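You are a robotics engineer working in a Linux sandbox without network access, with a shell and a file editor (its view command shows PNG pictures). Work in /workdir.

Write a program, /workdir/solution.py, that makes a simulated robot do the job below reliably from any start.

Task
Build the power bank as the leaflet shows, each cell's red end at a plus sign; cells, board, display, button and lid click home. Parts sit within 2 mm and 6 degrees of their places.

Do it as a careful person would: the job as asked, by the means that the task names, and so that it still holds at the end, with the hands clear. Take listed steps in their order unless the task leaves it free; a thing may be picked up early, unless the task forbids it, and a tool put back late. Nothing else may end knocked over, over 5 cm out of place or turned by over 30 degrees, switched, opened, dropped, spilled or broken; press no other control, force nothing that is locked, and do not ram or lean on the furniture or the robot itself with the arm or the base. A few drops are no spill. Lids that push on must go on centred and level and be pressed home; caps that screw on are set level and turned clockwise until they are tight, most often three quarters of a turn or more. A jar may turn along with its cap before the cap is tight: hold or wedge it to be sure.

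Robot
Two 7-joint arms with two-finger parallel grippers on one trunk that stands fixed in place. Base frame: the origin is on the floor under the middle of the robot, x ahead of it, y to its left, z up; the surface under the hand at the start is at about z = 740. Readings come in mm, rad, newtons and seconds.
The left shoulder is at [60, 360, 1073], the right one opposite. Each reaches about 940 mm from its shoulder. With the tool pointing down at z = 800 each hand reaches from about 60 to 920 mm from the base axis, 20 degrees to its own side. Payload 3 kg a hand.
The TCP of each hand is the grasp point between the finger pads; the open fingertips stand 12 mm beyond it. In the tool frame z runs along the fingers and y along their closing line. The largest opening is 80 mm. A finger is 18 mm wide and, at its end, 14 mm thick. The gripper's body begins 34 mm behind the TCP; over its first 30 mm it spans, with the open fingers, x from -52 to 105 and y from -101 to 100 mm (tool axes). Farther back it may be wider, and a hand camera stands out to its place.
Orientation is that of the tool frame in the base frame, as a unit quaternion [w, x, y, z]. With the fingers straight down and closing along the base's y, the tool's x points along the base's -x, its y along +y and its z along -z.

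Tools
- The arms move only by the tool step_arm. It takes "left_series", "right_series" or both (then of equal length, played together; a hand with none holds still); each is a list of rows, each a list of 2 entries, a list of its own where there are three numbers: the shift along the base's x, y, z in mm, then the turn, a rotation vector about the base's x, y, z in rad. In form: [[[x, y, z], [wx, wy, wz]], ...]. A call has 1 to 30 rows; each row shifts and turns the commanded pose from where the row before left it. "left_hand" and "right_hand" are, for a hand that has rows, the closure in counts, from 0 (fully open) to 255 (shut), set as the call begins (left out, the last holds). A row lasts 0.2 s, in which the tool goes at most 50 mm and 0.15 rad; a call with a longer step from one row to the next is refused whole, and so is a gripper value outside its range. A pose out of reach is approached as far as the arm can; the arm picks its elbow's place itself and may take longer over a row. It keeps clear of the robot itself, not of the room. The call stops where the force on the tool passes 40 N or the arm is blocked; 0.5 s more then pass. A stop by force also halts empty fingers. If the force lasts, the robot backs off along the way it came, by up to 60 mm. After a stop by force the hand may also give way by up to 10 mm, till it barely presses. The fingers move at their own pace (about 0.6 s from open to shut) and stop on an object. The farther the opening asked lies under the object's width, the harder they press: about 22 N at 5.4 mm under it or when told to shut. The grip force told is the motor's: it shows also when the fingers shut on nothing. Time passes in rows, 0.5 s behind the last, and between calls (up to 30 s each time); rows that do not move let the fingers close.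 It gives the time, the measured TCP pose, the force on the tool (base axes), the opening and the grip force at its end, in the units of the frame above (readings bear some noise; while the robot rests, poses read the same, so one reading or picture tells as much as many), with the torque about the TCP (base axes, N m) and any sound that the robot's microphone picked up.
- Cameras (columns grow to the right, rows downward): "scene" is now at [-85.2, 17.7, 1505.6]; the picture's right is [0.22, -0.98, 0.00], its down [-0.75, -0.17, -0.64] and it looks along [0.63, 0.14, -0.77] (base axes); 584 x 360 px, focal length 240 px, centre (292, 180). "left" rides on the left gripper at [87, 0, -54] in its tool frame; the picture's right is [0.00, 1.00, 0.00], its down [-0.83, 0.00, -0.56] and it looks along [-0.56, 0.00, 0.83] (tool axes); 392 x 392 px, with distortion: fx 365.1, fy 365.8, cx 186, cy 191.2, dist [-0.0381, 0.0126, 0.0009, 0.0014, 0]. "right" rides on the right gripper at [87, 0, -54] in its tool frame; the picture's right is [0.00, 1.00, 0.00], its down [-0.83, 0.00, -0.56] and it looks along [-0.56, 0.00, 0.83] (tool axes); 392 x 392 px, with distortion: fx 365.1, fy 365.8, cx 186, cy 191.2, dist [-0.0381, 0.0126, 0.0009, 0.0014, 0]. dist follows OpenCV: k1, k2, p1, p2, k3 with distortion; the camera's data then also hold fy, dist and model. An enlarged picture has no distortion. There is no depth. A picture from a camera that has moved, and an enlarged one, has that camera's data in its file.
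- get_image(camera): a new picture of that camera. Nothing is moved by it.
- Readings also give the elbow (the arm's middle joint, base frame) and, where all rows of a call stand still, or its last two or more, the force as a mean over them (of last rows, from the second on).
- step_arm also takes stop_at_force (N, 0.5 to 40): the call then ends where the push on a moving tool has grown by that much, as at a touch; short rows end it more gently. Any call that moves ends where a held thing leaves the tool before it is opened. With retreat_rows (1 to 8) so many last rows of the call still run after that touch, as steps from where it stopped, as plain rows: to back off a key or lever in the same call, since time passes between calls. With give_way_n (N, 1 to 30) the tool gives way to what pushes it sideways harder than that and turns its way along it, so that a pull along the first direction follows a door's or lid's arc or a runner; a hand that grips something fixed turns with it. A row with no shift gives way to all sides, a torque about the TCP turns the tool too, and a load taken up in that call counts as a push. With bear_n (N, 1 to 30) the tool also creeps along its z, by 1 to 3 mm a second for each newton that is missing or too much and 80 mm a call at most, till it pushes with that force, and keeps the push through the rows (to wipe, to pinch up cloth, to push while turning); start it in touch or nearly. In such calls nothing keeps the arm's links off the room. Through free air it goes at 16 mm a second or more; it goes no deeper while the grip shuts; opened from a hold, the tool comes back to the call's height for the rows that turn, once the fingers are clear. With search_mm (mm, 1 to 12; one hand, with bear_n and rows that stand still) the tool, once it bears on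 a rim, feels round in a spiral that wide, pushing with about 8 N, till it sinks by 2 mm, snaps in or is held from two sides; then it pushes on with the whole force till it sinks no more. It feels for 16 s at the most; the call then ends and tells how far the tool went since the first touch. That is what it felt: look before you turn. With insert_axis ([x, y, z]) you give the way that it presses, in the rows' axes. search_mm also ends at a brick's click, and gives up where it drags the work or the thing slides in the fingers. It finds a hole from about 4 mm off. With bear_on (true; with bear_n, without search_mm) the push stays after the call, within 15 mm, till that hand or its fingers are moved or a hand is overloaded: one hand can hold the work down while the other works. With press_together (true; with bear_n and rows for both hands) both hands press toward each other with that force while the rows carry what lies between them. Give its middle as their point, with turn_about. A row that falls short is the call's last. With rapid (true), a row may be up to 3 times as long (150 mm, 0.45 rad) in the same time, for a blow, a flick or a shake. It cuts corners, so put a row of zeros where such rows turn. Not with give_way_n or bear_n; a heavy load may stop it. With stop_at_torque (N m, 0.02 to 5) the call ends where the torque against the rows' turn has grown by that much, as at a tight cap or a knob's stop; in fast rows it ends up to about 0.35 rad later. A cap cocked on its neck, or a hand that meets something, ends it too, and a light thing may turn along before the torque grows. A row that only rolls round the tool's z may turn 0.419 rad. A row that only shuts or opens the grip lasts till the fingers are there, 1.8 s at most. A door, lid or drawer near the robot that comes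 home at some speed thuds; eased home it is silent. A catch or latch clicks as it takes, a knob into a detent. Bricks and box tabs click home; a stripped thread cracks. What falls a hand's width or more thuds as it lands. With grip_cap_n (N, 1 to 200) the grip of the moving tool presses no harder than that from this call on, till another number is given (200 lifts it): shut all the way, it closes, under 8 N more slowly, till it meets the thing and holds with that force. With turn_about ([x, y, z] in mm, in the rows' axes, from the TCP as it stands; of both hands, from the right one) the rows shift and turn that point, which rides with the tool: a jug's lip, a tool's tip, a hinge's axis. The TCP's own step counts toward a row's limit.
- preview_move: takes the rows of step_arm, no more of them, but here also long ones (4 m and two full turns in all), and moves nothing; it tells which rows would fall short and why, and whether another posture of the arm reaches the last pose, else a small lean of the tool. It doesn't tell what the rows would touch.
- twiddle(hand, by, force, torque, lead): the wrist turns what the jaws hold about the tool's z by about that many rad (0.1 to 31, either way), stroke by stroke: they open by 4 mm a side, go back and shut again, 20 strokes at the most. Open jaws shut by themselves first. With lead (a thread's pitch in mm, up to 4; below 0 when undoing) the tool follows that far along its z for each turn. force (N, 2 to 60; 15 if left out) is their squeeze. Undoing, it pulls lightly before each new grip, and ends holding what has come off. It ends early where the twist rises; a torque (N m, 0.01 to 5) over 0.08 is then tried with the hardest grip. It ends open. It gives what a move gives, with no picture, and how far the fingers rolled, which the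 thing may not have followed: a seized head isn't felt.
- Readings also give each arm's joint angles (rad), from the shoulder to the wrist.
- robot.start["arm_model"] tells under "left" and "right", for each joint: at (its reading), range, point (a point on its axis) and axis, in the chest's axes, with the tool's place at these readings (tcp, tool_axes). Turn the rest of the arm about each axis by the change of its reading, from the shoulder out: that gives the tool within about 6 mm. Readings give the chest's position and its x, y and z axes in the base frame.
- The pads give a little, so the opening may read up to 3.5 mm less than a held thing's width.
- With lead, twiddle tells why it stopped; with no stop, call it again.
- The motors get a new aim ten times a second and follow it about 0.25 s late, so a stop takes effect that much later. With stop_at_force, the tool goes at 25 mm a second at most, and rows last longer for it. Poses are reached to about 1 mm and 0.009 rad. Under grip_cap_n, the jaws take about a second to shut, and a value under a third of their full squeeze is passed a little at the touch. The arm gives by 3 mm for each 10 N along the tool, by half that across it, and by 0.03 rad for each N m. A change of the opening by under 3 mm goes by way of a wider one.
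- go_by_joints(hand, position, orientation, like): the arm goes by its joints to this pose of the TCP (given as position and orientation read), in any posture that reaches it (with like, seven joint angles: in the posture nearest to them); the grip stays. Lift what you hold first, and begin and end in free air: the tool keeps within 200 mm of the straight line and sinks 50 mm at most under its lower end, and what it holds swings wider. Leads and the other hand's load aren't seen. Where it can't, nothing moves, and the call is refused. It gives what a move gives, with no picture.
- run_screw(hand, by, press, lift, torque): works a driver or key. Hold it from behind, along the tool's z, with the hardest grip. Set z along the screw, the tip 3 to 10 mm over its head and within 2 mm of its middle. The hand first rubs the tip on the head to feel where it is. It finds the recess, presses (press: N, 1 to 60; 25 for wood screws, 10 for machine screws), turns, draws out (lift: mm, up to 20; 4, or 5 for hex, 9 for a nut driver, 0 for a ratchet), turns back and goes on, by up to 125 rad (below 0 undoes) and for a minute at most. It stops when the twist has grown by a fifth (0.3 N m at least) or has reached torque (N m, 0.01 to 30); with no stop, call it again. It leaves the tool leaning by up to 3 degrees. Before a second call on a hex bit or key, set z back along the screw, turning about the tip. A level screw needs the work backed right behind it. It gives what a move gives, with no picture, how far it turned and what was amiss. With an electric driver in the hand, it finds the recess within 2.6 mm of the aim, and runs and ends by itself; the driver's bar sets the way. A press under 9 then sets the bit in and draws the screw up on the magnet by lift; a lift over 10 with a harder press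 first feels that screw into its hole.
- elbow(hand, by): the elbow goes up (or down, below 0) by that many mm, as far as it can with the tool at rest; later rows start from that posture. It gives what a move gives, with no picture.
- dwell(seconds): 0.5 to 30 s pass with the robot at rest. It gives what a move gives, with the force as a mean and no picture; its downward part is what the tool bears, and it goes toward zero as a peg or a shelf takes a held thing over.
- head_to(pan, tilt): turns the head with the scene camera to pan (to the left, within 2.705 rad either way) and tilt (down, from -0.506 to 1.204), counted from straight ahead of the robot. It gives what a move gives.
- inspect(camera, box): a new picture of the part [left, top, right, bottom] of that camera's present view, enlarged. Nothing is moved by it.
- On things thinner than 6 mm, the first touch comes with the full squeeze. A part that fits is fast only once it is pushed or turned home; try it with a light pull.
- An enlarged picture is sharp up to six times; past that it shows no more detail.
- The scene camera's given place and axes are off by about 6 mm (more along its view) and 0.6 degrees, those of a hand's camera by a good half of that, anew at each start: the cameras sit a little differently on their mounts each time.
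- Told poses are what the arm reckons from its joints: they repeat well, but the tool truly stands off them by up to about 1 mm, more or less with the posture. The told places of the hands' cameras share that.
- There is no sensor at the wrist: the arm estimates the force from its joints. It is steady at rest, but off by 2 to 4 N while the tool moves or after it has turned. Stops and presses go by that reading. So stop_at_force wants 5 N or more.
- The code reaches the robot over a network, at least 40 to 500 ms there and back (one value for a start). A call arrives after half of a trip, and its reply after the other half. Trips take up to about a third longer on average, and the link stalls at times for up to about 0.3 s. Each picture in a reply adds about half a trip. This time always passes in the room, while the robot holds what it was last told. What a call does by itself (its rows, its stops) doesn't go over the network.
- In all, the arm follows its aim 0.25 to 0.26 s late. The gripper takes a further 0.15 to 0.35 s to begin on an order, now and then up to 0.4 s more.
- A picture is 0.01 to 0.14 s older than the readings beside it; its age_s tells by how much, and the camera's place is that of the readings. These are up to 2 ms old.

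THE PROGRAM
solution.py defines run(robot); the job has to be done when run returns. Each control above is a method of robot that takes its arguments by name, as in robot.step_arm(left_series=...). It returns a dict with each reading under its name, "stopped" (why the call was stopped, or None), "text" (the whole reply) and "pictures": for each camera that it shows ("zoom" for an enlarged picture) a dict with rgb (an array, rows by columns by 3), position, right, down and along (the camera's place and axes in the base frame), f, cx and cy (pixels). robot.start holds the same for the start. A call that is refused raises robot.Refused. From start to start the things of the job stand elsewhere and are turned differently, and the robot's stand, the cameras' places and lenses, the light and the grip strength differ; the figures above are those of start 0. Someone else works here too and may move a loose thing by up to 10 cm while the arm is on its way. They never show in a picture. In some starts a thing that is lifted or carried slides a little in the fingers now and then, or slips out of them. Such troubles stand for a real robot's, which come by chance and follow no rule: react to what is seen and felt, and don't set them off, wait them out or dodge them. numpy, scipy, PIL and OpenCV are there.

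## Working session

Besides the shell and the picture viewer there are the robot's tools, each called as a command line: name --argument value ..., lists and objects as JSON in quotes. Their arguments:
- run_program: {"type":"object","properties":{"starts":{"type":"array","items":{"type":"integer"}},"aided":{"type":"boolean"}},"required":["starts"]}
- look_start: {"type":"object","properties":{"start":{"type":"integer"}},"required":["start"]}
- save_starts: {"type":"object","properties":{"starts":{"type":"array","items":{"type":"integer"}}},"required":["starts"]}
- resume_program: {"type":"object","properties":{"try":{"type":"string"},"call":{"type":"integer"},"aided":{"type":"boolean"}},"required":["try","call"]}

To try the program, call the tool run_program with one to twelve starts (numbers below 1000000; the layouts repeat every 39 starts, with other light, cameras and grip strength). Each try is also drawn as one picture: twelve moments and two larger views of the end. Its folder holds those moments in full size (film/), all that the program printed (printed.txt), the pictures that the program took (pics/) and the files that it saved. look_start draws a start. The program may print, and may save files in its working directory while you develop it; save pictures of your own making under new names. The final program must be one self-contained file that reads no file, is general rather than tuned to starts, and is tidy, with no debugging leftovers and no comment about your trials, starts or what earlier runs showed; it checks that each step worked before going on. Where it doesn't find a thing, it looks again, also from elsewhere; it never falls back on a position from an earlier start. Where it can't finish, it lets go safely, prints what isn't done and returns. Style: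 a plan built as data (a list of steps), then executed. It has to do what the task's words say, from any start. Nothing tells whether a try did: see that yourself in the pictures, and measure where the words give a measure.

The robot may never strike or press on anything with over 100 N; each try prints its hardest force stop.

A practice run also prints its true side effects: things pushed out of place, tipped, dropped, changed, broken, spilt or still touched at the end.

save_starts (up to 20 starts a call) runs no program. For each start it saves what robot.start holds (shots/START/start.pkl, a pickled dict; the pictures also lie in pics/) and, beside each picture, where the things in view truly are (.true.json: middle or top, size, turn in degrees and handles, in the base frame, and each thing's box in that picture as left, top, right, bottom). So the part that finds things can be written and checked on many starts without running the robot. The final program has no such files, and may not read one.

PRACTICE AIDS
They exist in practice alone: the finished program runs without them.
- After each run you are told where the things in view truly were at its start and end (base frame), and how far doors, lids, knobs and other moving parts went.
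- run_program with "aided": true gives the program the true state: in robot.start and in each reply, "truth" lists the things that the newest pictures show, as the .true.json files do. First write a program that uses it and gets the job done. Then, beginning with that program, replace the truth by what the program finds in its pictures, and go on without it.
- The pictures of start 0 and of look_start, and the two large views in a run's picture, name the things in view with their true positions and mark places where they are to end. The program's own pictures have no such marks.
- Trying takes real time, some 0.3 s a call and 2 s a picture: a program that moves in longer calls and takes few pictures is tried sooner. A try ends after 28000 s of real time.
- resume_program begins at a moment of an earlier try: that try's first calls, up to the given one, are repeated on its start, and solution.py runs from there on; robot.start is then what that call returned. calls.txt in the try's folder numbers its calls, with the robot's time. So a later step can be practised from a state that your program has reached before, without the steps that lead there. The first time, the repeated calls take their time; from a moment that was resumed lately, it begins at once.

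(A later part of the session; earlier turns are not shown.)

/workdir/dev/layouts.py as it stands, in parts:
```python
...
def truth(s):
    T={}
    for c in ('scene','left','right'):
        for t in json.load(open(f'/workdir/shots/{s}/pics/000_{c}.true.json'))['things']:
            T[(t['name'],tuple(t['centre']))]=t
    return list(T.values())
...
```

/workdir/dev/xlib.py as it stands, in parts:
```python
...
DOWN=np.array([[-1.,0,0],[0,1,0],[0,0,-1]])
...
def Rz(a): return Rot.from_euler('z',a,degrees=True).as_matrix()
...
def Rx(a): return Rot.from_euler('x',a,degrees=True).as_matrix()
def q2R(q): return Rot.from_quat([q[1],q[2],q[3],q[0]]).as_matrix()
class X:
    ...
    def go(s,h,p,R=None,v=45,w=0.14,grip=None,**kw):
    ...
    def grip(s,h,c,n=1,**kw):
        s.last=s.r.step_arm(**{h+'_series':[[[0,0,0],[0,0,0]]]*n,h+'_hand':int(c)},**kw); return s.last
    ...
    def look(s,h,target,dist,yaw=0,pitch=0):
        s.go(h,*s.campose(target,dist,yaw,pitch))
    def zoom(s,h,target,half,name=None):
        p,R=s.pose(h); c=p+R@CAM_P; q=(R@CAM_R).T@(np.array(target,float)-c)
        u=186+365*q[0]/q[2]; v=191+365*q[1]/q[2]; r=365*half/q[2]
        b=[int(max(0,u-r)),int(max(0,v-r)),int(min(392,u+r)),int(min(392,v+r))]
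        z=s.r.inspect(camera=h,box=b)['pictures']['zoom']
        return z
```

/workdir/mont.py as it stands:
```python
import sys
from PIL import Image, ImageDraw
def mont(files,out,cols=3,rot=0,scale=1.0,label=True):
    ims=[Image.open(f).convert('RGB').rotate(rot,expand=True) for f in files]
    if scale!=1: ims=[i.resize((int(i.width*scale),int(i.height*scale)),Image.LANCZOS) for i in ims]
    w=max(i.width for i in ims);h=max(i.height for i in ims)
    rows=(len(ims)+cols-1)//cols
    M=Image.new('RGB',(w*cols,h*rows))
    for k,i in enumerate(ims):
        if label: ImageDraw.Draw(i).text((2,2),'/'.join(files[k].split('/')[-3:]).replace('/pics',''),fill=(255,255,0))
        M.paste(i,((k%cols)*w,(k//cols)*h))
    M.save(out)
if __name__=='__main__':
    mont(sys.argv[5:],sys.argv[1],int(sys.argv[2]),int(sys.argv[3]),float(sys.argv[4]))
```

View /workdir/tmp/lay.png

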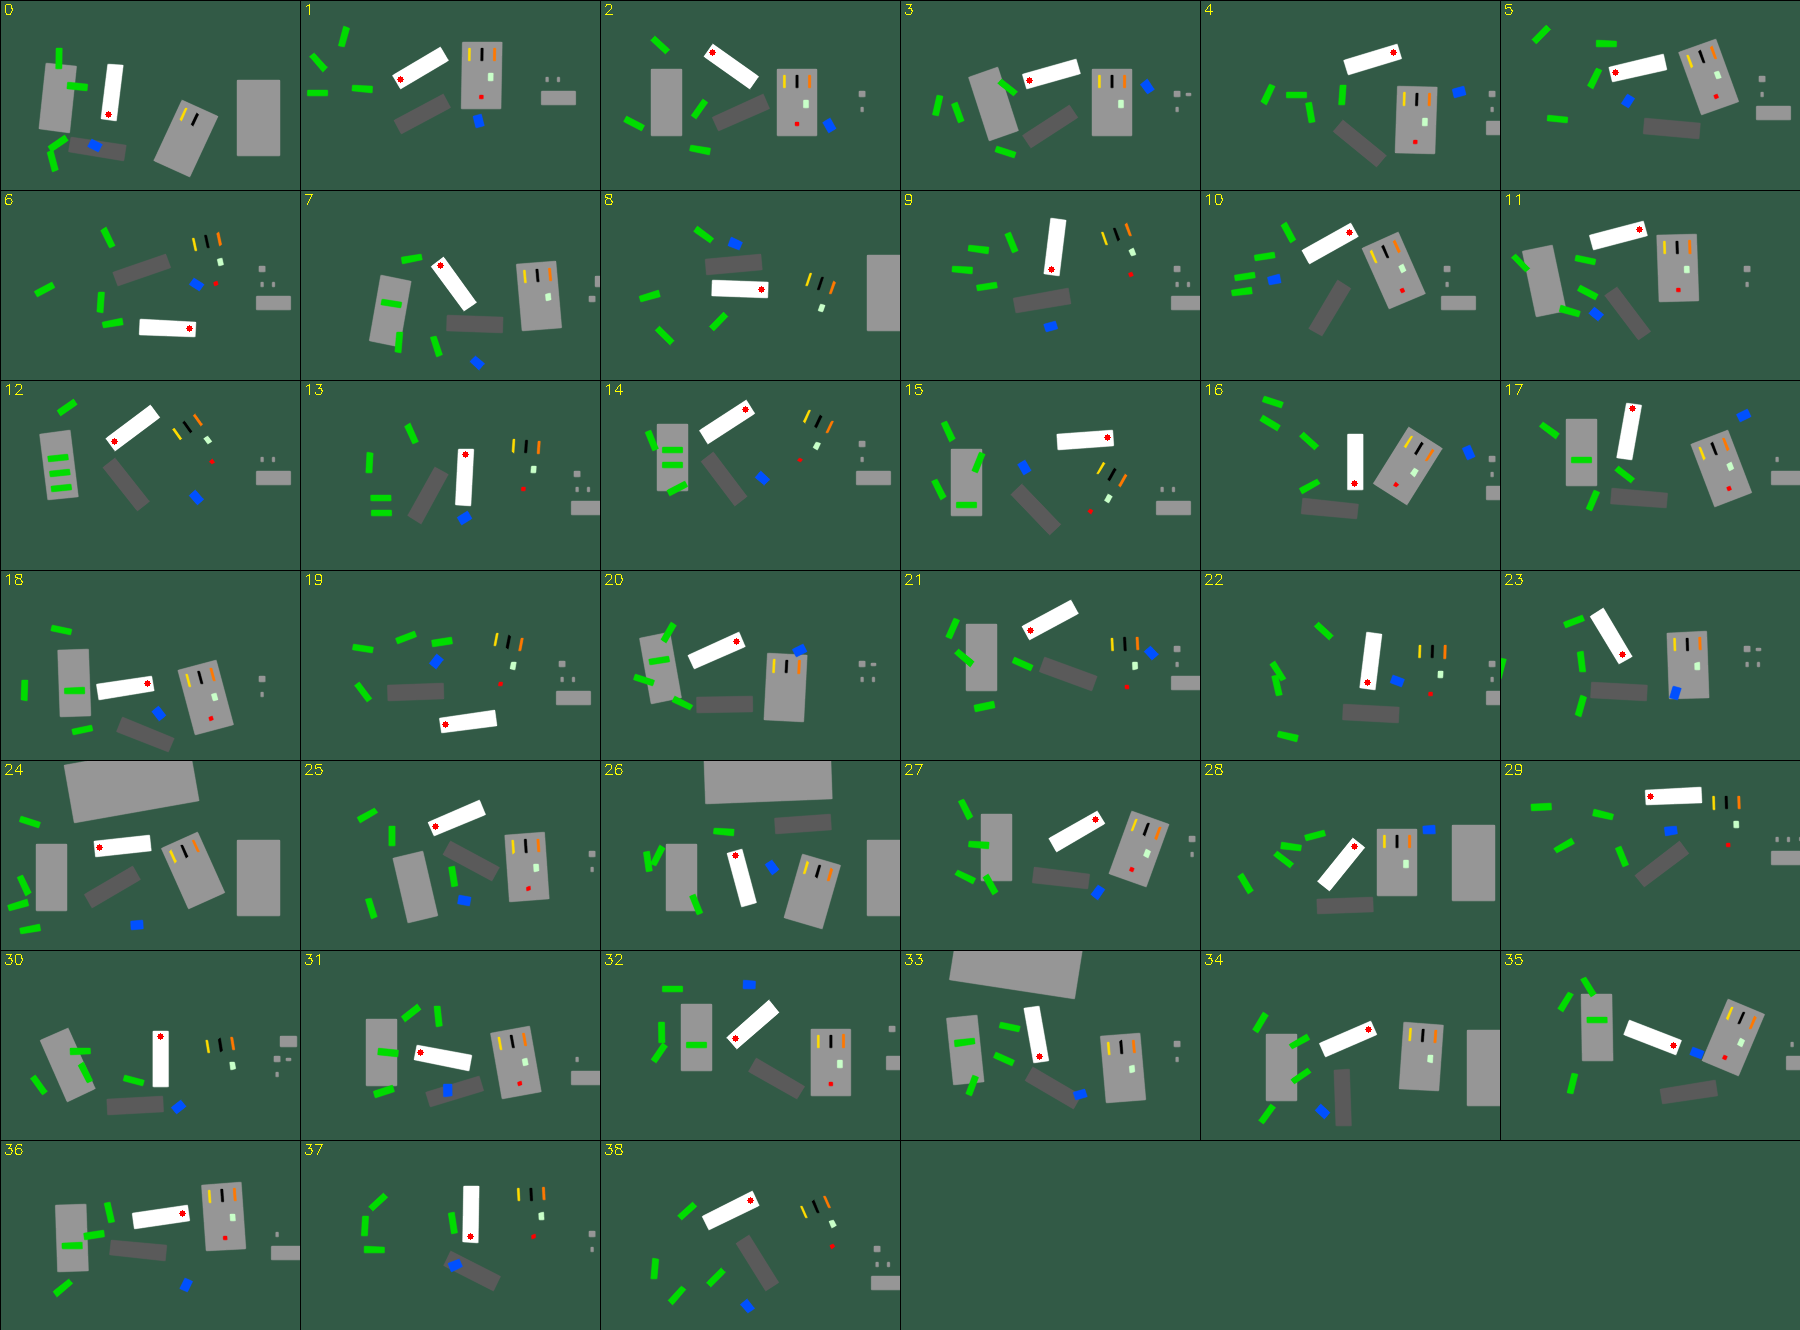

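View /workdir/tmp/m.png

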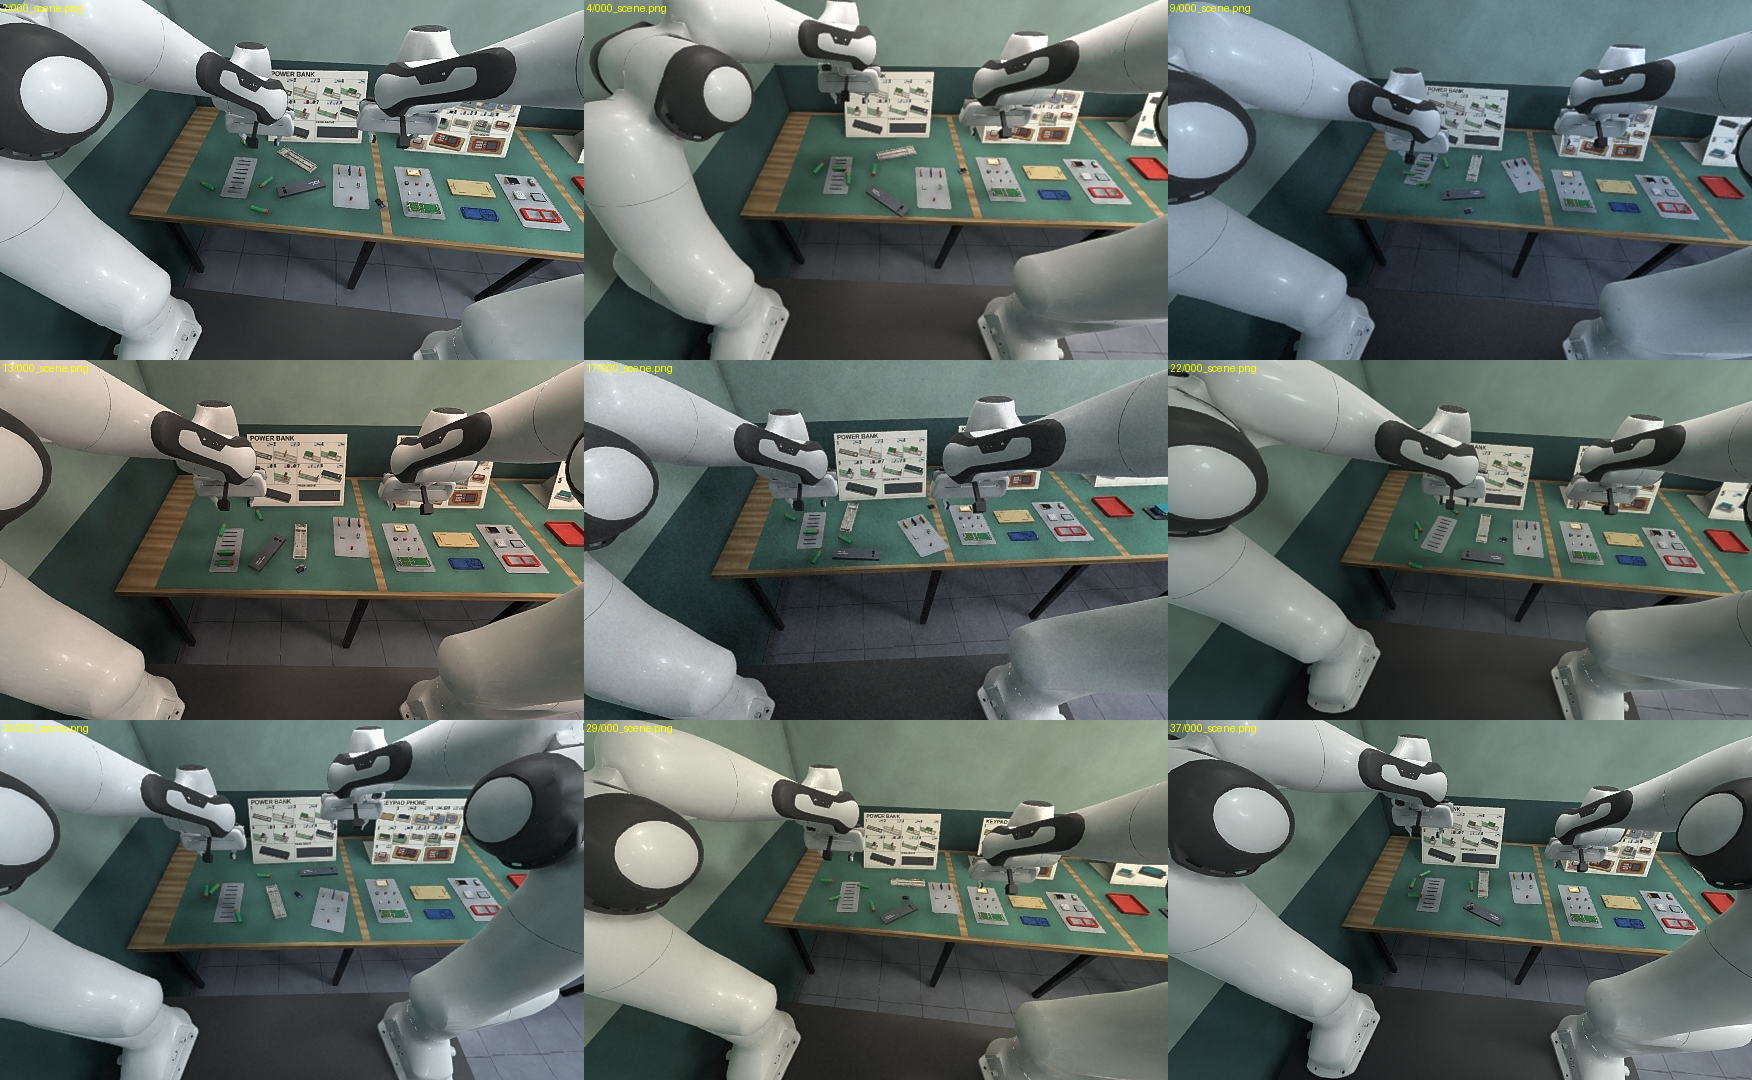

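```bash
cd /workdir
cat dev/xlib.py > solution.py; cat >> solution.py <<'E'
import pickle
def run(robot):
    x=X(robot); log=[]
    def rec(tag,z,h):
        log.append(dict(tag=tag,pic=z,h=h,pos=x.last[h+'_position'],q=x.last[h+'_orientation'],w=x.last[h+'_gripper_width'],j=x.last[h+'_joint angles']))
    def full(h): return robot.get_image(camera=h)['pictures'][h]
    x.go('right',[550,-450,1000])
    c=np.array([644,148,745.]); d=Rz(173)[:,0]
    for yaw,pitch,dist in ((0,0,220),(60,0,200),(-60,0,200),(-97,15,170),(0,-25,230),(83,15,170),(-7,22,190)):
        x.look('left',c,dist,yaw,pitch)
        rec('case',full('left'),'left')
        for k in(-65,-10,65): rec('case',x.zoom('left',c+k*d,32),'left')
    x.look('left',[456,197,750],230,0,0)
    d=Rz(-99)[:,0]
    for yaw,pitch in ((0,10),(-70,-20)):
        x.look('left',[456,197,750],210,yaw,pitch)
        rec('lid',full('left'),'left')
        for k in(-65,65): rec('lid',x.zoom('left',[456,197,750]+k*d,35),'left')
    x.look('left',[663,264,752],200,-40,0); rec('cell',x.zoom('left',[663,264,752],40),'left')
    x.go('left',[560,120,900],Rz(0)@DOWN)
    for g in (0,128,200,255):
        x.grip('left',g,3); print(g,x.last['left_gripper_width'])
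        rec('own',full('left'),'left')
    rec('own',robot.inspect(camera='left',box=[116,252,256,392])['pictures']['zoom'],'left')
    x.grip('left',200,3)
    rec('own',robot.inspect(camera='left',box=[96,212,276,392])['pictures']['zoom'],'left')
    x.go('left',[560,60,900],Rx(-45)@Rz(0)@DOWN)
    x.look('right',[560,60,910],330,90,35)
    print(x.last['text'])
    rec('fing',full('right'),'right')
    rec('fing',x.zoom('right',[560,60,905],45),'right')
    x.go('left',[560,60,900],Rz(-45)@Rx(-45)@DOWN)
    rec('fing',x.zoom('right',[560,60,905],45),'right')
    x.go('left',[560,60,900],Rx(-20)@Rz(0)@DOWN)
    rec('fing',x.zoom('right',[560,60,905],45),'right')
    pickle.dump(log,open('log.pkl','wb'))
E
```

```text
(no output)
```

run_program --starts '[0]'

```text
start 0: the program ran to its end; ended at 54 s after 67 calls; force stops 0; side effects: none; picture: runs/007_start0/film.png
truly, at the start (base frame, mm): power bank case middle [644.0, 148.0, 747.0], turned 173.0 degrees; contact bridge middle [571.0, -90.0, 752.0], turned -115.0 degrees; port plate middle [553.0, -128.0, 753.0], turned -115.0 degrees; round cell middle [473.0, 328.0, 749.0], turned 124.0 degrees; round cell middle [415.0, 346.0, 749.0], turned -165.0 degrees; round cell middle [663.0, 264.0, 752.0], turned -96.0 degrees; round cell middle [757.0, 325.0, 751.0], turned 179.0 degrees; charging board middle [467.0, 205.0, 760.0], turned 152.0 degrees; power bank lid middle [456.0, 197.0, 747.0], turned -99.0 degrees; round loudspeaker middle [588.0, -302.0, 754.0], turned -90.0 degrees; slim battery middle [648.0, -340.0, 754.0], turned -90.0 degrees; vibration motor middle [588.0, -340.0, 754.0], turned -90.0 degrees; small parts board middle [560.0, -340.0, 745.0], turned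 -90.0 degrees; cell board middle [626.0, 329.0, 746.0], turned -96.0 degrees; fittings board middle [490.0, -98.0, 745.0], turned -115.0 degrees; main board middle [475.0, -340.0, 752.0], turned -90.0 degrees
truly, at the end (base frame, mm): power bank case middle [644.0, 148.0, 747.0], turned 173.0 degrees; round cell middle [473.0, 328.0, 749.0], turned 124.0 degrees; round cell middle [415.0, 346.0, 749.0], turned -165.0 degrees; round cell middle [663.0, 264.0, 752.0], turned -96.0 degrees; round cell middle [757.0, 325.0, 751.0], turned 179.0 degrees; charging board middle [467.0, 205.0, 760.0], turned 152.0 degrees; power bank lid middle [456.0, 197.0, 747.0], turned -99.0 degrees; fittings board middle [490.0, -98.0, 745.0], turned -115.0 degrees; power bank leaflet middle [876.0, 57.0, 873.0], turned -84.0 degrees; cell board middle [626.0, 329.0, 746.0], turned -96.0 degrees; small parts board middle [560.0, -340.0, 745.0], turned -90.0 degrees; slim battery middle [648.0, -340.0, 754.0], turned -90.0 degrees; main board middle [475.0, -340.0, 752.0], turned -90.0 degrees
0 80.0
128 40.0
200 17.0
255 0.0
time: 49.4
left_position: [560.2, 58.8, 900.1]
left_orientation: [0.001, 0.001, 0.924, -0.383]
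left_contact_force: [-1.5, -3.2, 4.4]
left_wrist_torque: [0.62, -0.18, 0.31]
left_gripper_width: 17.0
left_grasp_force: 0.0
left_joint angles: [-0.309, 0.431, 0.773, 2.222, 1.019, 0.504, -0.522]
left_elbow: [254.1, 360.9, 1336.0]
right_position: [559.7, -145.5, 1032.8]
right_orientation: [-0.211, 0.675, -0.674, -0.214]
right_contact_force: [-3.4, -0.7, 3.5]
right_wrist_torque: [-0.14, -0.14, -0.05]
right_gripper_width: 80.0
right_grasp_force: 0.0
right_joint angles: [0.295, -0.012, -0.028, 2.258, 0.791, 0.892, -1.815]
right_elbow: [136.0, -339.1, 1390.1]
right joints allow a turn about the tool's z of: [3.84, -1.745]
chest position: [-0.1, -0.2, 1073.1]
chest axes: [[1.0, 0.0, 0.0], [0.0, 1.0, 0.0001], [0.0, -0.0001, 1.0]]
head pan, tilt: [0.222, 0.873]
```

```bash
cd /workdir; R=$(ls -d runs/*_start0 | tail -1); ls $R; cat $R/printed.txt; python3 mont.py tmp/m.png 4 0 1 $(ls $R/pics/*.png | tail -17 | grep -v xxx | head -17 | tail -16)
```

```text
calls.txt
film
film.png
log.pkl
pics
printed.txt
solution.py
0 80.0
128 40.0
200 17.0
255 0.0
time: 49.4
left_position: [560.2, 58.8, 900.1]
left_orientation: [0.001, 0.001, 0.924, -0.383]
left_contact_force: [-1.5, -3.2, 4.4]
left_wrist_torque: [0.62, -0.18, 0.31]
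left_gripper_width: 17.0
left_grasp_force: 0.0
left_joint angles: [-0.309, 0.431, 0.773, 2.222, 1.019, 0.504, -0.522]
left_elbow: [254.1, 360.9, 1336.0]
right_position: [559.7, -145.5, 1032.8]
right_orientation: [-0.211, 0.675, -0.674, -0.214]
right_contact_force: [-3.4, -0.7, 3.5]
right_wrist_torque: [-0.14, -0.14, -0.05]
right_gripper_width: 80.0
right_grasp_force: 0.0
right_joint angles: [0.295, -0.012, -0.028, 2.258, 0.791, 0.892, -1.815]
right_elbow: [136.0, -339.1, 1390.1]
right joints allow a turn about the tool's z of: [3.84, -1.745]
chest position: [-0.1, -0.2, 1073.1]
chest axes: [[1.0, 0.0, 0.0], [0.0, 1.0, 0.0001], [0.0, -0.0001, 1.0]]
head pan, tilt: [0.222, 0.873]
```

View /workdir/tmp/m.png

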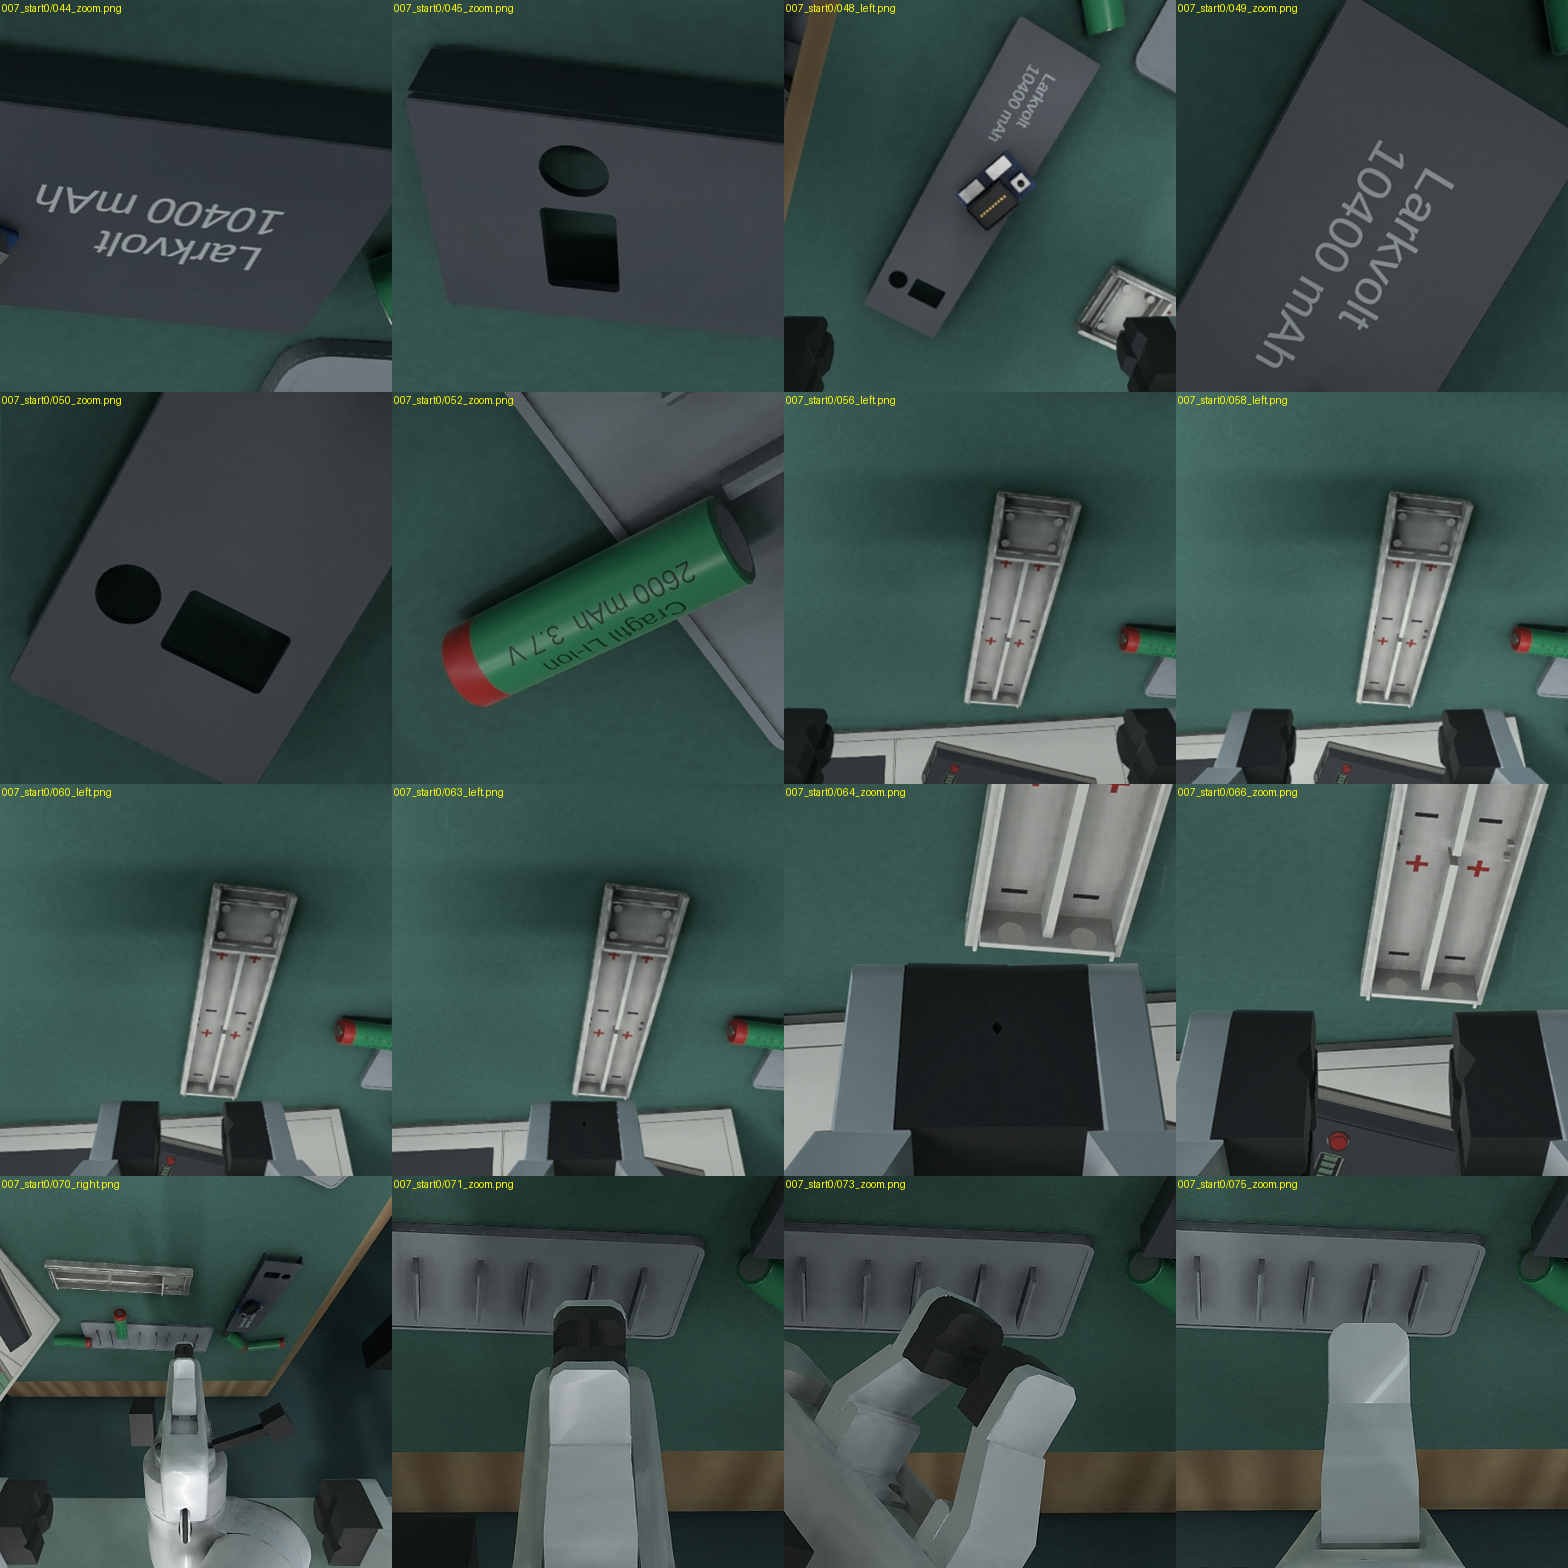

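```bash
cd /workdir; cat > dev/ba0.py <<'E'
import pickle, numpy as np, cv2, sys
sys.path.insert(0,'/workdir/dev')
from xlib import *
from scipy.optimize import least_squares
log=pickle.load(open('/workdir/runs/007_start0/log.pkl','rb'))
def cam(z): return np.array(z['position']),np.array([z['right'],z['down'],z['along']]).T
# mount as told
for e in log[1:30:4]:
    p,Rc=cam(e['pic']); R=q2R(e['q']); print(np.round(R.T@(p-e['pos']),2),np.round((R.T@Rc)[:,2],4),e['pic']['f'])
def proj(z,P,he=np.zeros(6)):
    p,R=cam(z); u,_,vt=np.linalg.svd(R); R=u@vt
    p=p+R@he[:3]; R=R@Rot.from_rotvec(he[3:]).as_matrix()
    q=(np.atleast_2d(P)-p)@R
    return np.c_[z['cx']+z['f']*q[:,0]/q[:,2],z['cy']+z['f']*q[:,1]/q[:,2]]
def back(z,uv,h):
    p,R=cam(z); d=R@np.array([(uv[0]-z['cx'])/z['f'],(uv[1]-z['cy'])/z['f'],1]); return p+d*(h-p[2])/d[2]
obs=[]
for k,e in enumerate(log):
    z=e['pic']
    if e['tag']!='case' or 'dist' in z: continue
    im=z['rgb'].astype(float); r=(im[...,0]+1)/(im[...,1]+im[...,2]+2)*2
    n,lab,st,c=cv2.connectedComponentsWithStats((r>1.6).astype(np.uint8))
    for i in range(1,n):
        if st[i,4]<200 or st[i,0]<2 or st[i,1]<2 or st[i,0]+st[i,2]>390 or st[i,1]+st[i,3]>390: continue
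        ys,xs=np.nonzero(lab==i)
        W=np.array([back(z,(x,y),742) for x,y in zip(xs,ys)])
        L=(W-[644,148,740])@Rz(173)
        ext=np.ptp(L,axis=0)
        print(k,np.round(L.mean(0),1),np.round(ext,1),st[i,4])
        if min(ext[:2])>7.4: obs.append((k,(L.mean(0)[0]>20)*2+(L.mean(0)[1]>0),c[i]))
def res(x):
    return np.concatenate([(proj(log[k]['pic'],x[6+3*j:9+3*j],x[:6])[0]-uv)/log[k]['pic']['f']*200 for k,j,uv in obs])
P0=np.array([[-20,-11,2],[-20,11,2],[48,-11,2],[48,11,2]])@Rz(173).T+[644,148,740]
s=least_squares(res,np.r_[np.zeros(6),P0.ravel()])
print('he',s.x[:3],np.degrees(s.x[3:6])); print((s.x[6:].reshape(-1,3)-[644,148,740])@Rz(173))
for o,r in zip(obs,s.fun.reshape(-1,2)): print(o[0],o[1],np.round(r,2))
E
python3 dev/ba0.py
```

```text
[ 86.91   1.11 -51.65] [-0.5661 -0.0022  0.8243] 1565.5
[ 8.638e+01  2.000e-02 -5.297e+01] [-0.5623 -0.0011  0.8269] 1294.4
[ 86.53  -0.3  -53.23] [-0.5635  0.002   0.8261] 1352.4
[ 8.649e+01  2.000e-02 -5.337e+01] [-0.5612  0.0013  0.8277] 1029.4
[ 86.98   0.4  -53.94] [-0.5647 -0.0024  0.8253] 1449.3
[ 86.74  -0.13 -53.04] [-0.5629 -0.0024  0.8265] 1034.5
[ 86.39   0.41 -53.35] [-0.5634 -0.0012  0.8263] 1485.6
[ 86.45   0.1  -52.98] [-0.5622 -0.0013  0.827 ] 1206.8
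1 [-29.8 -13.    2. ] [8.1 8.1 0. ] 869
2 [-29.9   9.7   2. ] [8.1 8.1 0. ] 684
2 [-29.8 -12.9   2. ] [8.1 8.1 0. ] 668
3 [42.2 10.1  2. ] [7.6 8.  0. ] 714
3 [ 42.4 -12.6   2. ] [7.8 8.  0. ] 714
6 [-26.7   7.6   2. ] [8.1 8.1 0. ] 801
6 [-26.6 -15.4   2. ] [8.2 7.3 0. ] 637
7 [45.6  8.   2. ] [8.1 8.2 0. ] 825
7 [ 45.7 -15.    2. ] [8.  7.2 0. ] 641
9 [-29.4  -9.3   2. ] [8.  8.2 0. ] 891
10 [-29.4  -9.3   2. ] [8.  8.2 0. ] 745
10 [-29.5  13.4   2. ] [8.1 8.1 0. ] 639
11 [41.8 14.5  2. ] [4.6 7.4 0. ] 267
14 [-27.6  -5.5   2. ] [7.9 3.4 0. ] 207
18 [-29.2   8.9   2. ] [8. 8. 0.] 851
18 [-29.1 -13.7   2. ] [8.  8.1 0. ] 865
19 [ 42.3 -13.5   2. ] [7.6 7.4 0. ] 629
22 [-25.6   5.2   2. ] [8.1 3.6 0. ] 264
23 [47.4  5.8  2. ] [8.  3.6 0. ] 250
25 [-32.   10.2   2. ] [8.  8.2 0. ] 620
25 [-31.9 -12.9   2. ] [8.  8.2 0. ] 624
26 [-31.   10.6   2. ] [7.9 8.2 0. ] 413
26 [-31.  -12.4   2. ] [7.9 8.2 0. ] 410
he [ 0.62216488 -2.57817957 12.2684046 ] [ 0.19377033 -0.51170777  1.19582032]
[[-2.47955239e+01 -1.01679107e+01  1.41359529e+00]
 [-2.44384715e+01  1.10199515e+01  1.17542633e+00]
 [-8.40798893e+02 -3.01594147e+02 -2.01368847e+03]
 [ 4.31269778e+01  1.00809425e+01  1.60823012e+00]]
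1 0 [0.19 0.  ]
2 1 [ 0.31 -0.04]
2 0 [0.23 0.02]
3 3 [0.06 0.1 ]
3 2 [0. 0.]
6 1 [-0.07  0.07]
7 3 [ 0.05 -0.1 ]
9 0 [-0.   -0.01]
10 0 [-0.04  0.02]
10 1 [-0.02 -0.05]
18 1 [-0.27 -0.03]
18 0 [-0.4   0.04]
25 1 [-0.21 -0.23]
25 0 [-0.14 -0.21]
26 1 [0.13 0.24]
26 0 [0.16 0.18]
```

```bash
cd /workdir; python3 - <<'E'
import sys; sys.path.insert(0,'dev')
from layouts import truth
for t in truth(18): print(t['name'],t['centre'],t['yaw'],t['tilt'])
E
cat >> dev/xlib.py <<'E'
import pickle
class Rec(X):
    def __init__(s,robot):
        X.__init__(s,robot); s.log=[]
    def settle(s,t=1.0): s.last=s.r.dwell(seconds=t)
    def rec(s,tag,z,h):
        s.log.append(dict(tag=tag,pic=z,h=h,pos=s.last[h+'_position'],q=s.last[h+'_orientation'],w=s.last[h+'_gripper_width'],j=s.last[h+'_joint angles']))
    def shot(s,h,tag,target,half,dist,yaw,pitch):
        s.look(h,target,dist,yaw,pitch); s.settle(); s.rec(tag,s.zoom(h,target,half),h)
    def save(s): pickle.dump(s.log,open('log.pkl','wb'))
E
```

```text
power bank case [559.0, 104.0, 747.0] -81.0 0
contact bridge [583.0, -106.0, 752.0] -75.0 0
port plate [594.0, -146.0, 753.0] -75.0 0
torch plate [604.0, -187.0, 753.0] -75.0 0
round cell [419.0, 247.0, 749.0] 102.0 0
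round cell [549.0, 273.0, 753.0] -88.0 0
round cell [551.0, 440.0, 749.0] -2.0 0
round cell [751.0, 317.0, 749.0] 78.0 29
charging board [473.0, -8.0, 747.0] -53.0 0
charge display [529.0, -194.0, 754.0] -75.0 0
button cap [456.0, -182.0, 756.0] -75.0 0
power bank lid [403.0, 37.0, 747.0] -112.0 0
cell board [574.0, 274.0, 746.0] -88.0 0
fittings board [526.0, -164.0, 745.0] -75.0 0
torch lamp [538.0, -352.0, 754.0] -90.0 0
round loudspeaker [588.0, -352.0, 754.0] -90.0 0
```

```bash
cd /workdir; cat dev/xlib.py > solution.py; cat >> solution.py <<'E'
def run(robot):
    x=Rec(robot); h='left'
    x.go('right',[550,-520,1000])
    c=np.array([559,104,746.]); d=Rz(-81)[:,0]
    x.look(h,c,200,0,-34); print(x.last['time'],x.last['left_position'],x.last['left_orientation'],x.cmd[h][0])
    for i in range(5):
        x.settle(0.5); print(x.last['time'],x.last['left_position'],x.last['left_orientation'],x.last['left_contact_force'])
    r=robot.inspect(camera=h,box=[0,0,392,392]); print(r.keys(),r['text'],{k:v for k,v in r['pictures']['zoom'].items() if k!='rgb'})
    r=robot.get_image(camera=h); print(r.keys())
    for k in (-70,-20,25,70): x.shot(h,'case',c+k*d,30,170,9,-34)
    for k in (-70,-20,70): x.shot(h,'case',c+k*d,30,170,9,15)
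    for k in (-70,70): x.shot(h,'case',c+k*d,30,170,9,-10)
    x.shot(h,'case',c-80*d,30,200,-81,28)
    x.shot(h,'case',c-20*d,30,170,-81,0)
    x.shot(h,'case',c+70*d,30,170,-81,0)
    x.go(h,x.cmd[h][0]+[0,0,60]); x.look(h,c,220,9,0)
    x.shot(h,'case',c-70*d,30,170,99,0)
    x.shot(h,'case',c+70*d,30,170,99,0)
    x.shot(h,'case',c+80*d,30,200,99,28)
    b=np.array([473,-8,746.])
    x.look(h,c,220,9,0)
    for yaw,pitch in ((37,-34),(37,25),(-53,25),(-53,0),(0,0),(80,10),(127,25)): x.shot(h,'board',b,25,190,yaw,pitch)
    l=np.array([403,37,750.]); d=Rz(-112)[:,0]
    x.look(h,c,220,9,0)
    for k in (-65,65): x.shot(h,'lid',l+k*d,36,200,-22,-34)
    x.shot(h,'lid',l-85*d,32,220,-112,28)
    x.shot(h,'lid',l+65*d,36,200,-112,0)
    x.go(h,[500,250,900],DOWN)
    for yaw,pitch in ((2,-34),(2,10),(50,10),(-50,10)): x.shot(h,'cell',[549,273,753],38,180,yaw,pitch)
    x.go(h,[500,250,900],DOWN)
    for g,box in ((255,[126,272,246,392]),(200,[96,212,276,392]),(100,[0,292,100,392]),(100,[286,292,386,392])):
        x.grip(h,g,3); x.settle(); x.rec('own',robot.inspect(camera=h,box=box)['pictures']['zoom'],h)
    for g in (10,11,12,13,14,150,160,170,171,172,173):
        x.grip(h,g,3); print(g,x.last['left_gripper_width'],80*(1-g/255))
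    x.go(h,[500,500,1000],DOWN)
    h='right'
    fb=np.array([526,-164,754.]);R=Rz(-75)
    for yaw,pitch in ((15,-34),(15,15),(-75,15),(-30,0)):
        for tag,t,half in (('bridge',[583,-106,752],26),('port',[594,-146,753],26),('torch',[604,-187,753],26),('disp',[529,-194,754],18),('button',[456,-182,756],18)):
            x.shot(h,tag,t,half,170,yaw,pitch)
    x.go(h,[500,-250,900],DOWN)
    for g,box in ((255,[126,272,246,392]),(200,[96,212,276,392])):
        x.grip(h,g,3); x.settle(); x.rec('own',robot.inspect(camera=h,box=box)['pictures']['zoom'],h)
    x.save()
E
```

```text
(no output)
```

run_program --starts '[18]'

```text
start 18: the program ran to its end; ended at 254 s after 196 calls; force stops 0; side effects: none; picture: runs/008_start18/film.png
truly, at the start (base frame, mm): power bank case middle [559.0, 104.0, 747.0], turned -81.0 degrees; contact bridge middle [583.0, -106.0, 752.0], turned -75.0 degrees; port plate middle [594.0, -146.0, 753.0], turned -75.0 degrees; torch plate middle [604.0, -187.0, 753.0], turned -75.0 degrees; round cell middle [419.0, 247.0, 749.0], turned 102.0 degrees; round cell middle [549.0, 273.0, 753.0], turned -88.0 degrees; round cell middle [551.0, 440.0, 749.0], turned -2.0 degrees; round cell middle [751.0, 317.0, 749.0], turned 78.0 degrees; charging board middle [473.0, -8.0, 747.0], turned -53.0 degrees; charge display middle [529.0, -194.0, 754.0], turned -75.0 degrees; button cap middle [456.0, -182.0, 756.0], turned -75.0 degrees; power bank lid middle [403.0, 37.0, 747.0], turned -112.0 degrees; cell board middle [574.0, 274.0, 746.0], turned -88.0 degrees; fittings board middle [526.0, -164.0, 745.0], turned -75.0 degrees; torch lamp middle [538.0, -352.0, 754.0], turned -90.0 degrees; round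 loudspeaker middle [588.0, -352.0, 754.0], turned -90.0 degrees
truly, at the end (base frame, mm): power bank case middle [559.0, 104.0, 747.0], turned -81.0 degrees; contact bridge middle [583.0, -106.0, 752.0], turned -75.0 degrees; port plate middle [594.0, -146.0, 753.0], turned -75.0 degrees; torch plate middle [604.0, -187.0, 753.0], turned -75.0 degrees; round cell middle [419.0, 247.0, 749.0], turned 102.0 degrees; charging board middle [473.0, -8.0, 747.0], turned -53.0 degrees; charge display middle [529.0, -194.0, 754.0], turned -75.0 degrees; button cap middle [456.0, -182.0, 756.0], turned -75.0 degrees; power bank lid middle [403.0, 37.0, 747.0], turned -112.0 degrees; fittings board middle [526.0, -164.0, 745.0], turned -75.0 degrees; torch lamp middle [538.0, -352.0, 754.0], turned -90.0 degrees; round loudspeaker middle [588.0, -352.0, 754.0], turned -90.0 degrees; main board middle [475.0, -390.0, 752.0], turned -90.0 degrees; earpiece middle [538.0, -390.0, 753.0], turned -90.0 degrees; small parts board middle [560.0, -390.0, 745.0], turned -90.0 degrees; vibration motor middle [588.0, -390.0, 754.0], turned -90.0 degrees
5.2 [599.9, 104.1, 853.0] [-0.292, 0.0, 0.956, 0.0] [599.91493372 104.         852.58221333]
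6.4 [599.6, 104.6, 852.3] [-0.292, -0.001, 0.957, -0.001] [-0.1, -0.2, 1.4]
7.6 [599.6, 104.6, 852.3] [-0.292, -0.001, 0.957, -0.001] [-0.1, 0.2, 0.9]
8.9 [599.7, 104.6, 852.3] [-0.292, -0.001, 0.957, -0.001] [-0.4, -0.1, 1.7]
10.1 [599.6, 104.6, 852.3] [-0.292, -0.001, 0.957, -0.001] [-0.4, 0.6, 1.5]
11.3 [599.7, 104.6, 852.3] [-0.292, -0.001, 0.957, -0.001] [-0.3, 0.4, 1.4]
dict_keys(['stopped', 'text', '0.98 times; it has an f, cx and cy of its own', 'pictures']) 0.98 times; it has an f, cx and cy of its own {'position': array([557.5, 104.7, 944.4]), 'right': array([-0.0012,  1.    , -0.0015]), 'down': array([1.    , 0.0012, 0.0067]), 'along': array([ 0.0067, -0.0015, -1.    ]), 'f': 358.3, 'cx': 186.3, 'cy': 191.4, 'age_s': 0.026}
dict_keys(['stopped', 'text', 'taken', 'pictures'])
go left [510.1 -57.3 830.9] stopped None err [-16.4   4.1   4.5]
10 77.0 76.86274509803921
11 77.0 76.54901960784314
12 77.0 76.23529411764706
13 77.0 75.92156862745098
14 77.0 75.6078431372549
150 32.9 32.94117647058823
160 30.0 29.80392156862745
170 27.0 26.66666666666667
171 27.0 26.352941176470594
172 25.9 26.039215686274506
173 25.9 25.72549019607843
```

```bash
cd /workdir; R=$(ls -d runs/*_start18 | tail -1); echo $R; cat $R/printed.txt
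```

```text
runs/008_start18
5.2 [599.9, 104.1, 853.0] [-0.292, 0.0, 0.956, 0.0] [599.91493372 104.         852.58221333]
6.4 [599.6, 104.6, 852.3] [-0.292, -0.001, 0.957, -0.001] [-0.1, -0.2, 1.4]
7.6 [599.6, 104.6, 852.3] [-0.292, -0.001, 0.957, -0.001] [-0.1, 0.2, 0.9]
8.9 [599.7, 104.6, 852.3] [-0.292, -0.001, 0.957, -0.001] [-0.4, -0.1, 1.7]
10.1 [599.6, 104.6, 852.3] [-0.292, -0.001, 0.957, -0.001] [-0.4, 0.6, 1.5]
11.3 [599.7, 104.6, 852.3] [-0.292, -0.001, 0.957, -0.001] [-0.3, 0.4, 1.4]
dict_keys(['stopped', 'text', '0.98 times; it has an f, cx and cy of its own', 'pictures']) 0.98 times; it has an f, cx and cy of its own {'position': array([557.5, 104.7, 944.4]), 'right': array([-0.0012,  1.    , -0.0015]), 'down': array([1.    , 0.0012, 0.0067]), 'along': array([ 0.0067, -0.0015, -1.    ]), 'f': 358.3, 'cx': 186.3, 'cy': 191.4, 'age_s': 0.026}
dict_keys(['stopped', 'text', 'taken', 'pictures'])
go left [510.1 -57.3 830.9] stopped None err [-16.4   4.1   4.5]
10 77.0 76.86274509803921
11 77.0 76.54901960784314
12 77.0 76.23529411764706
13 77.0 75.92156862745098
14 77.0 75.6078431372549
150 32.9 32.94117647058823
160 30.0 29.80392156862745
170 27.0 26.66666666666667
171 27.0 26.352941176470594
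172 25.9 26.039215686274506
173 25.9 25.72549019607843
```

```bash
cd /workdir; cat > dev/geo.py <<'E'
import pickle, numpy as np, cv2, sys
sys.path.insert(0,'/workdir/dev')
from xlib import Rz,Rx,Ry,Rot,q2R
def load(run): return pickle.load(open(f'/workdir/runs/{run}/log.pkl','rb'))
def cam(z,he=np.zeros(6)):
    p,R=np.array(z['position']),np.array([z['right'],z['down'],z['along']]).T
    u,_,vt=np.linalg.svd(R); R=u@vt
    return p+R@he[:3],R@Rot.from_rotvec(he[3:]).as_matrix()
def proj(z,P,he=np.zeros(6)):
    p,R=cam(z,he); q=(P-p)@R
    return np.stack([z['cx']+z['f']*q[...,0]/q[...,2],z['cy']+z['f']*q[...,1]/q[...,2]],-1)
def rect(z,o,R,a,b,fix,axes='xy',ppm=10,he=np.zeros(6),step=5,gain=True):
    A,B=np.meshgrid(np.arange(a[0],a[1],1/ppm),np.arange(b[1],b[0],-1/ppm))
    L=np.zeros(A.shape+(3,))+fix; L[...,'xyz'.index(axes[0])]=A; L[...,'xyz'.index(axes[1])]=B
    uv=proj(z,L@R.T+o,he).astype(np.float32)
    im=cv2.remap(z['rgb'],uv[...,0],uv[...,1],cv2.INTER_CUBIC)
    if gain: im=np.clip(im*(235/np.percentile(im,99)),0,255).astype(np.uint8)
    im=np.ascontiguousarray(im[...,::-1])
    for v in np.arange(np.ceil(a[0]),a[1]):
        x=int(round((v-a[0])*ppm)); big=v%step==0
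        cv2.line(im,(x,0),(x,10 if big else 4),(0,255,255))
        if big:
            cv2.putText(im,'%d'%v,(x+2,20),0,.36,(0,255,255))
            for w in np.arange(np.ceil(b[0]/step)*step,b[1],step): cv2.circle(im,(x,int(round((b[1]-w)*ppm))),1,(255,0,255),-1)
    for v in np.arange(np.ceil(b[0]),b[1]):
        y=int(round((b[1]-v)*ppm)); big=v%step==0
        cv2.line(im,(0,y),(10 if big else 4,y),(0,255,255))
        if big: cv2.putText(im,'%d'%v,(12,y+4),0,.36,(0,255,255))
    return im
def grid(ims,cols,out):
    h=max(i.shape[0] for i in ims);w=max(i.shape[1] for i in ims);rows=(len(ims)+cols-1)//cols
    M=np.zeros((h*rows,w*cols,3),np.uint8)
    for k,i in enumerate(ims): M[(k//cols)*h:(k//cols)*h+i.shape[0],(k%cols)*w:(k%cols)*w+i.shape[1]]=i
    cv2.imwrite(out,M)
E
cat > tmp/a.py <<'E'
import sys; sys.path.insert(0,'dev')
from geo import *
log=load('008_start18')
print([(i,e['tag']) for i,e in enumerate(log)])
for e in log[:15:2]:
    p,Rc=cam(e['pic']); R=q2R(np.array(e['q'])); print(np.round(R.T@(p-e['pos']),2),np.round((R.T@Rc)[:,2],4),e['pic']['f'])
g=lambda im: np.clip(im[...,::-1]*(235/np.percentile(im,99)),0,255).astype(np.uint8)
grid([cv2.resize(g(log[i]['pic']['rgb']),None,fx=1.3,fy=1.3,interpolation=cv2.INTER_CUBIC) for i in (0,1,3,4,5,6,9,11,14)],3,'tmp/m.png')
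E
python3 tmp/a.py
```

```text
[(0, 'case'), (1, 'case'), (2, 'case'), (3, 'case'), (4, 'case'), (5, 'case'), (6, 'case'), (7, 'case'), (8, 'case'), (9, 'case'), (10, 'case'), (11, 'case'), (12, 'case'), (13, 'case'), (14, 'case'), (15, 'board'), (16, 'board'), (17, 'board'), (18, 'board'), (19, 'board'), (20, 'board'), (21, 'board'), (22, 'lid'), (23, 'lid'), (24, 'lid'), (25, 'lid'), (26, 'cell'), (27, 'cell'), (28, 'cell'), (29, 'cell'), (30, 'own'), (31, 'own'), (32, 'own'), (33, 'own'), (34, 'bridge'), (35, 'port'), (36, 'torch'), (37, 'disp'), (38, 'button'), (39, 'bridge'), (40, 'port'), (41, 'torch'), (42, 'disp'), (43, 'button'), (44, 'bridge'), (45, 'port'), (46, 'torch'), (47, 'disp'), (48, 'button'), (49, 'bridge'), (50, 'port'), (51, 'torch'), (52, 'disp'), (53, 'button'), (54, 'own'), (55, 'own')]
[ 86.44   0.54 -53.1 ] [-0.5631 -0.0011  0.8264] 1107.8
[ 8.651e+01  1.000e-02 -5.341e+01] [-5.632e-01 -7.000e-04  8.263e-01] 1106.3
[ 8.650e+01 -2.000e-02 -5.298e+01] [-5.632e-01 -4.000e-04  8.263e-01] 1115.2
[ 86.66   0.21 -53.02] [-5.632e-01 -7.000e-04  8.263e-01] 1115.2
[ 86.77   0.23 -53.08] [-5.643e-01 -4.000e-04  8.256e-01] 1107.0
[ 86.55   0.18 -53.34] [-5.628e-01  2.000e-04  8.266e-01] 1115.2
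[ 86.85  -0.21 -53.07] [-5.622e-01  8.000e-04  8.270e-01] 1115.2
[ 86.86  -0.17 -53.17] [-5.616e-01 -5.000e-04  8.274e-01] 1310.8
```

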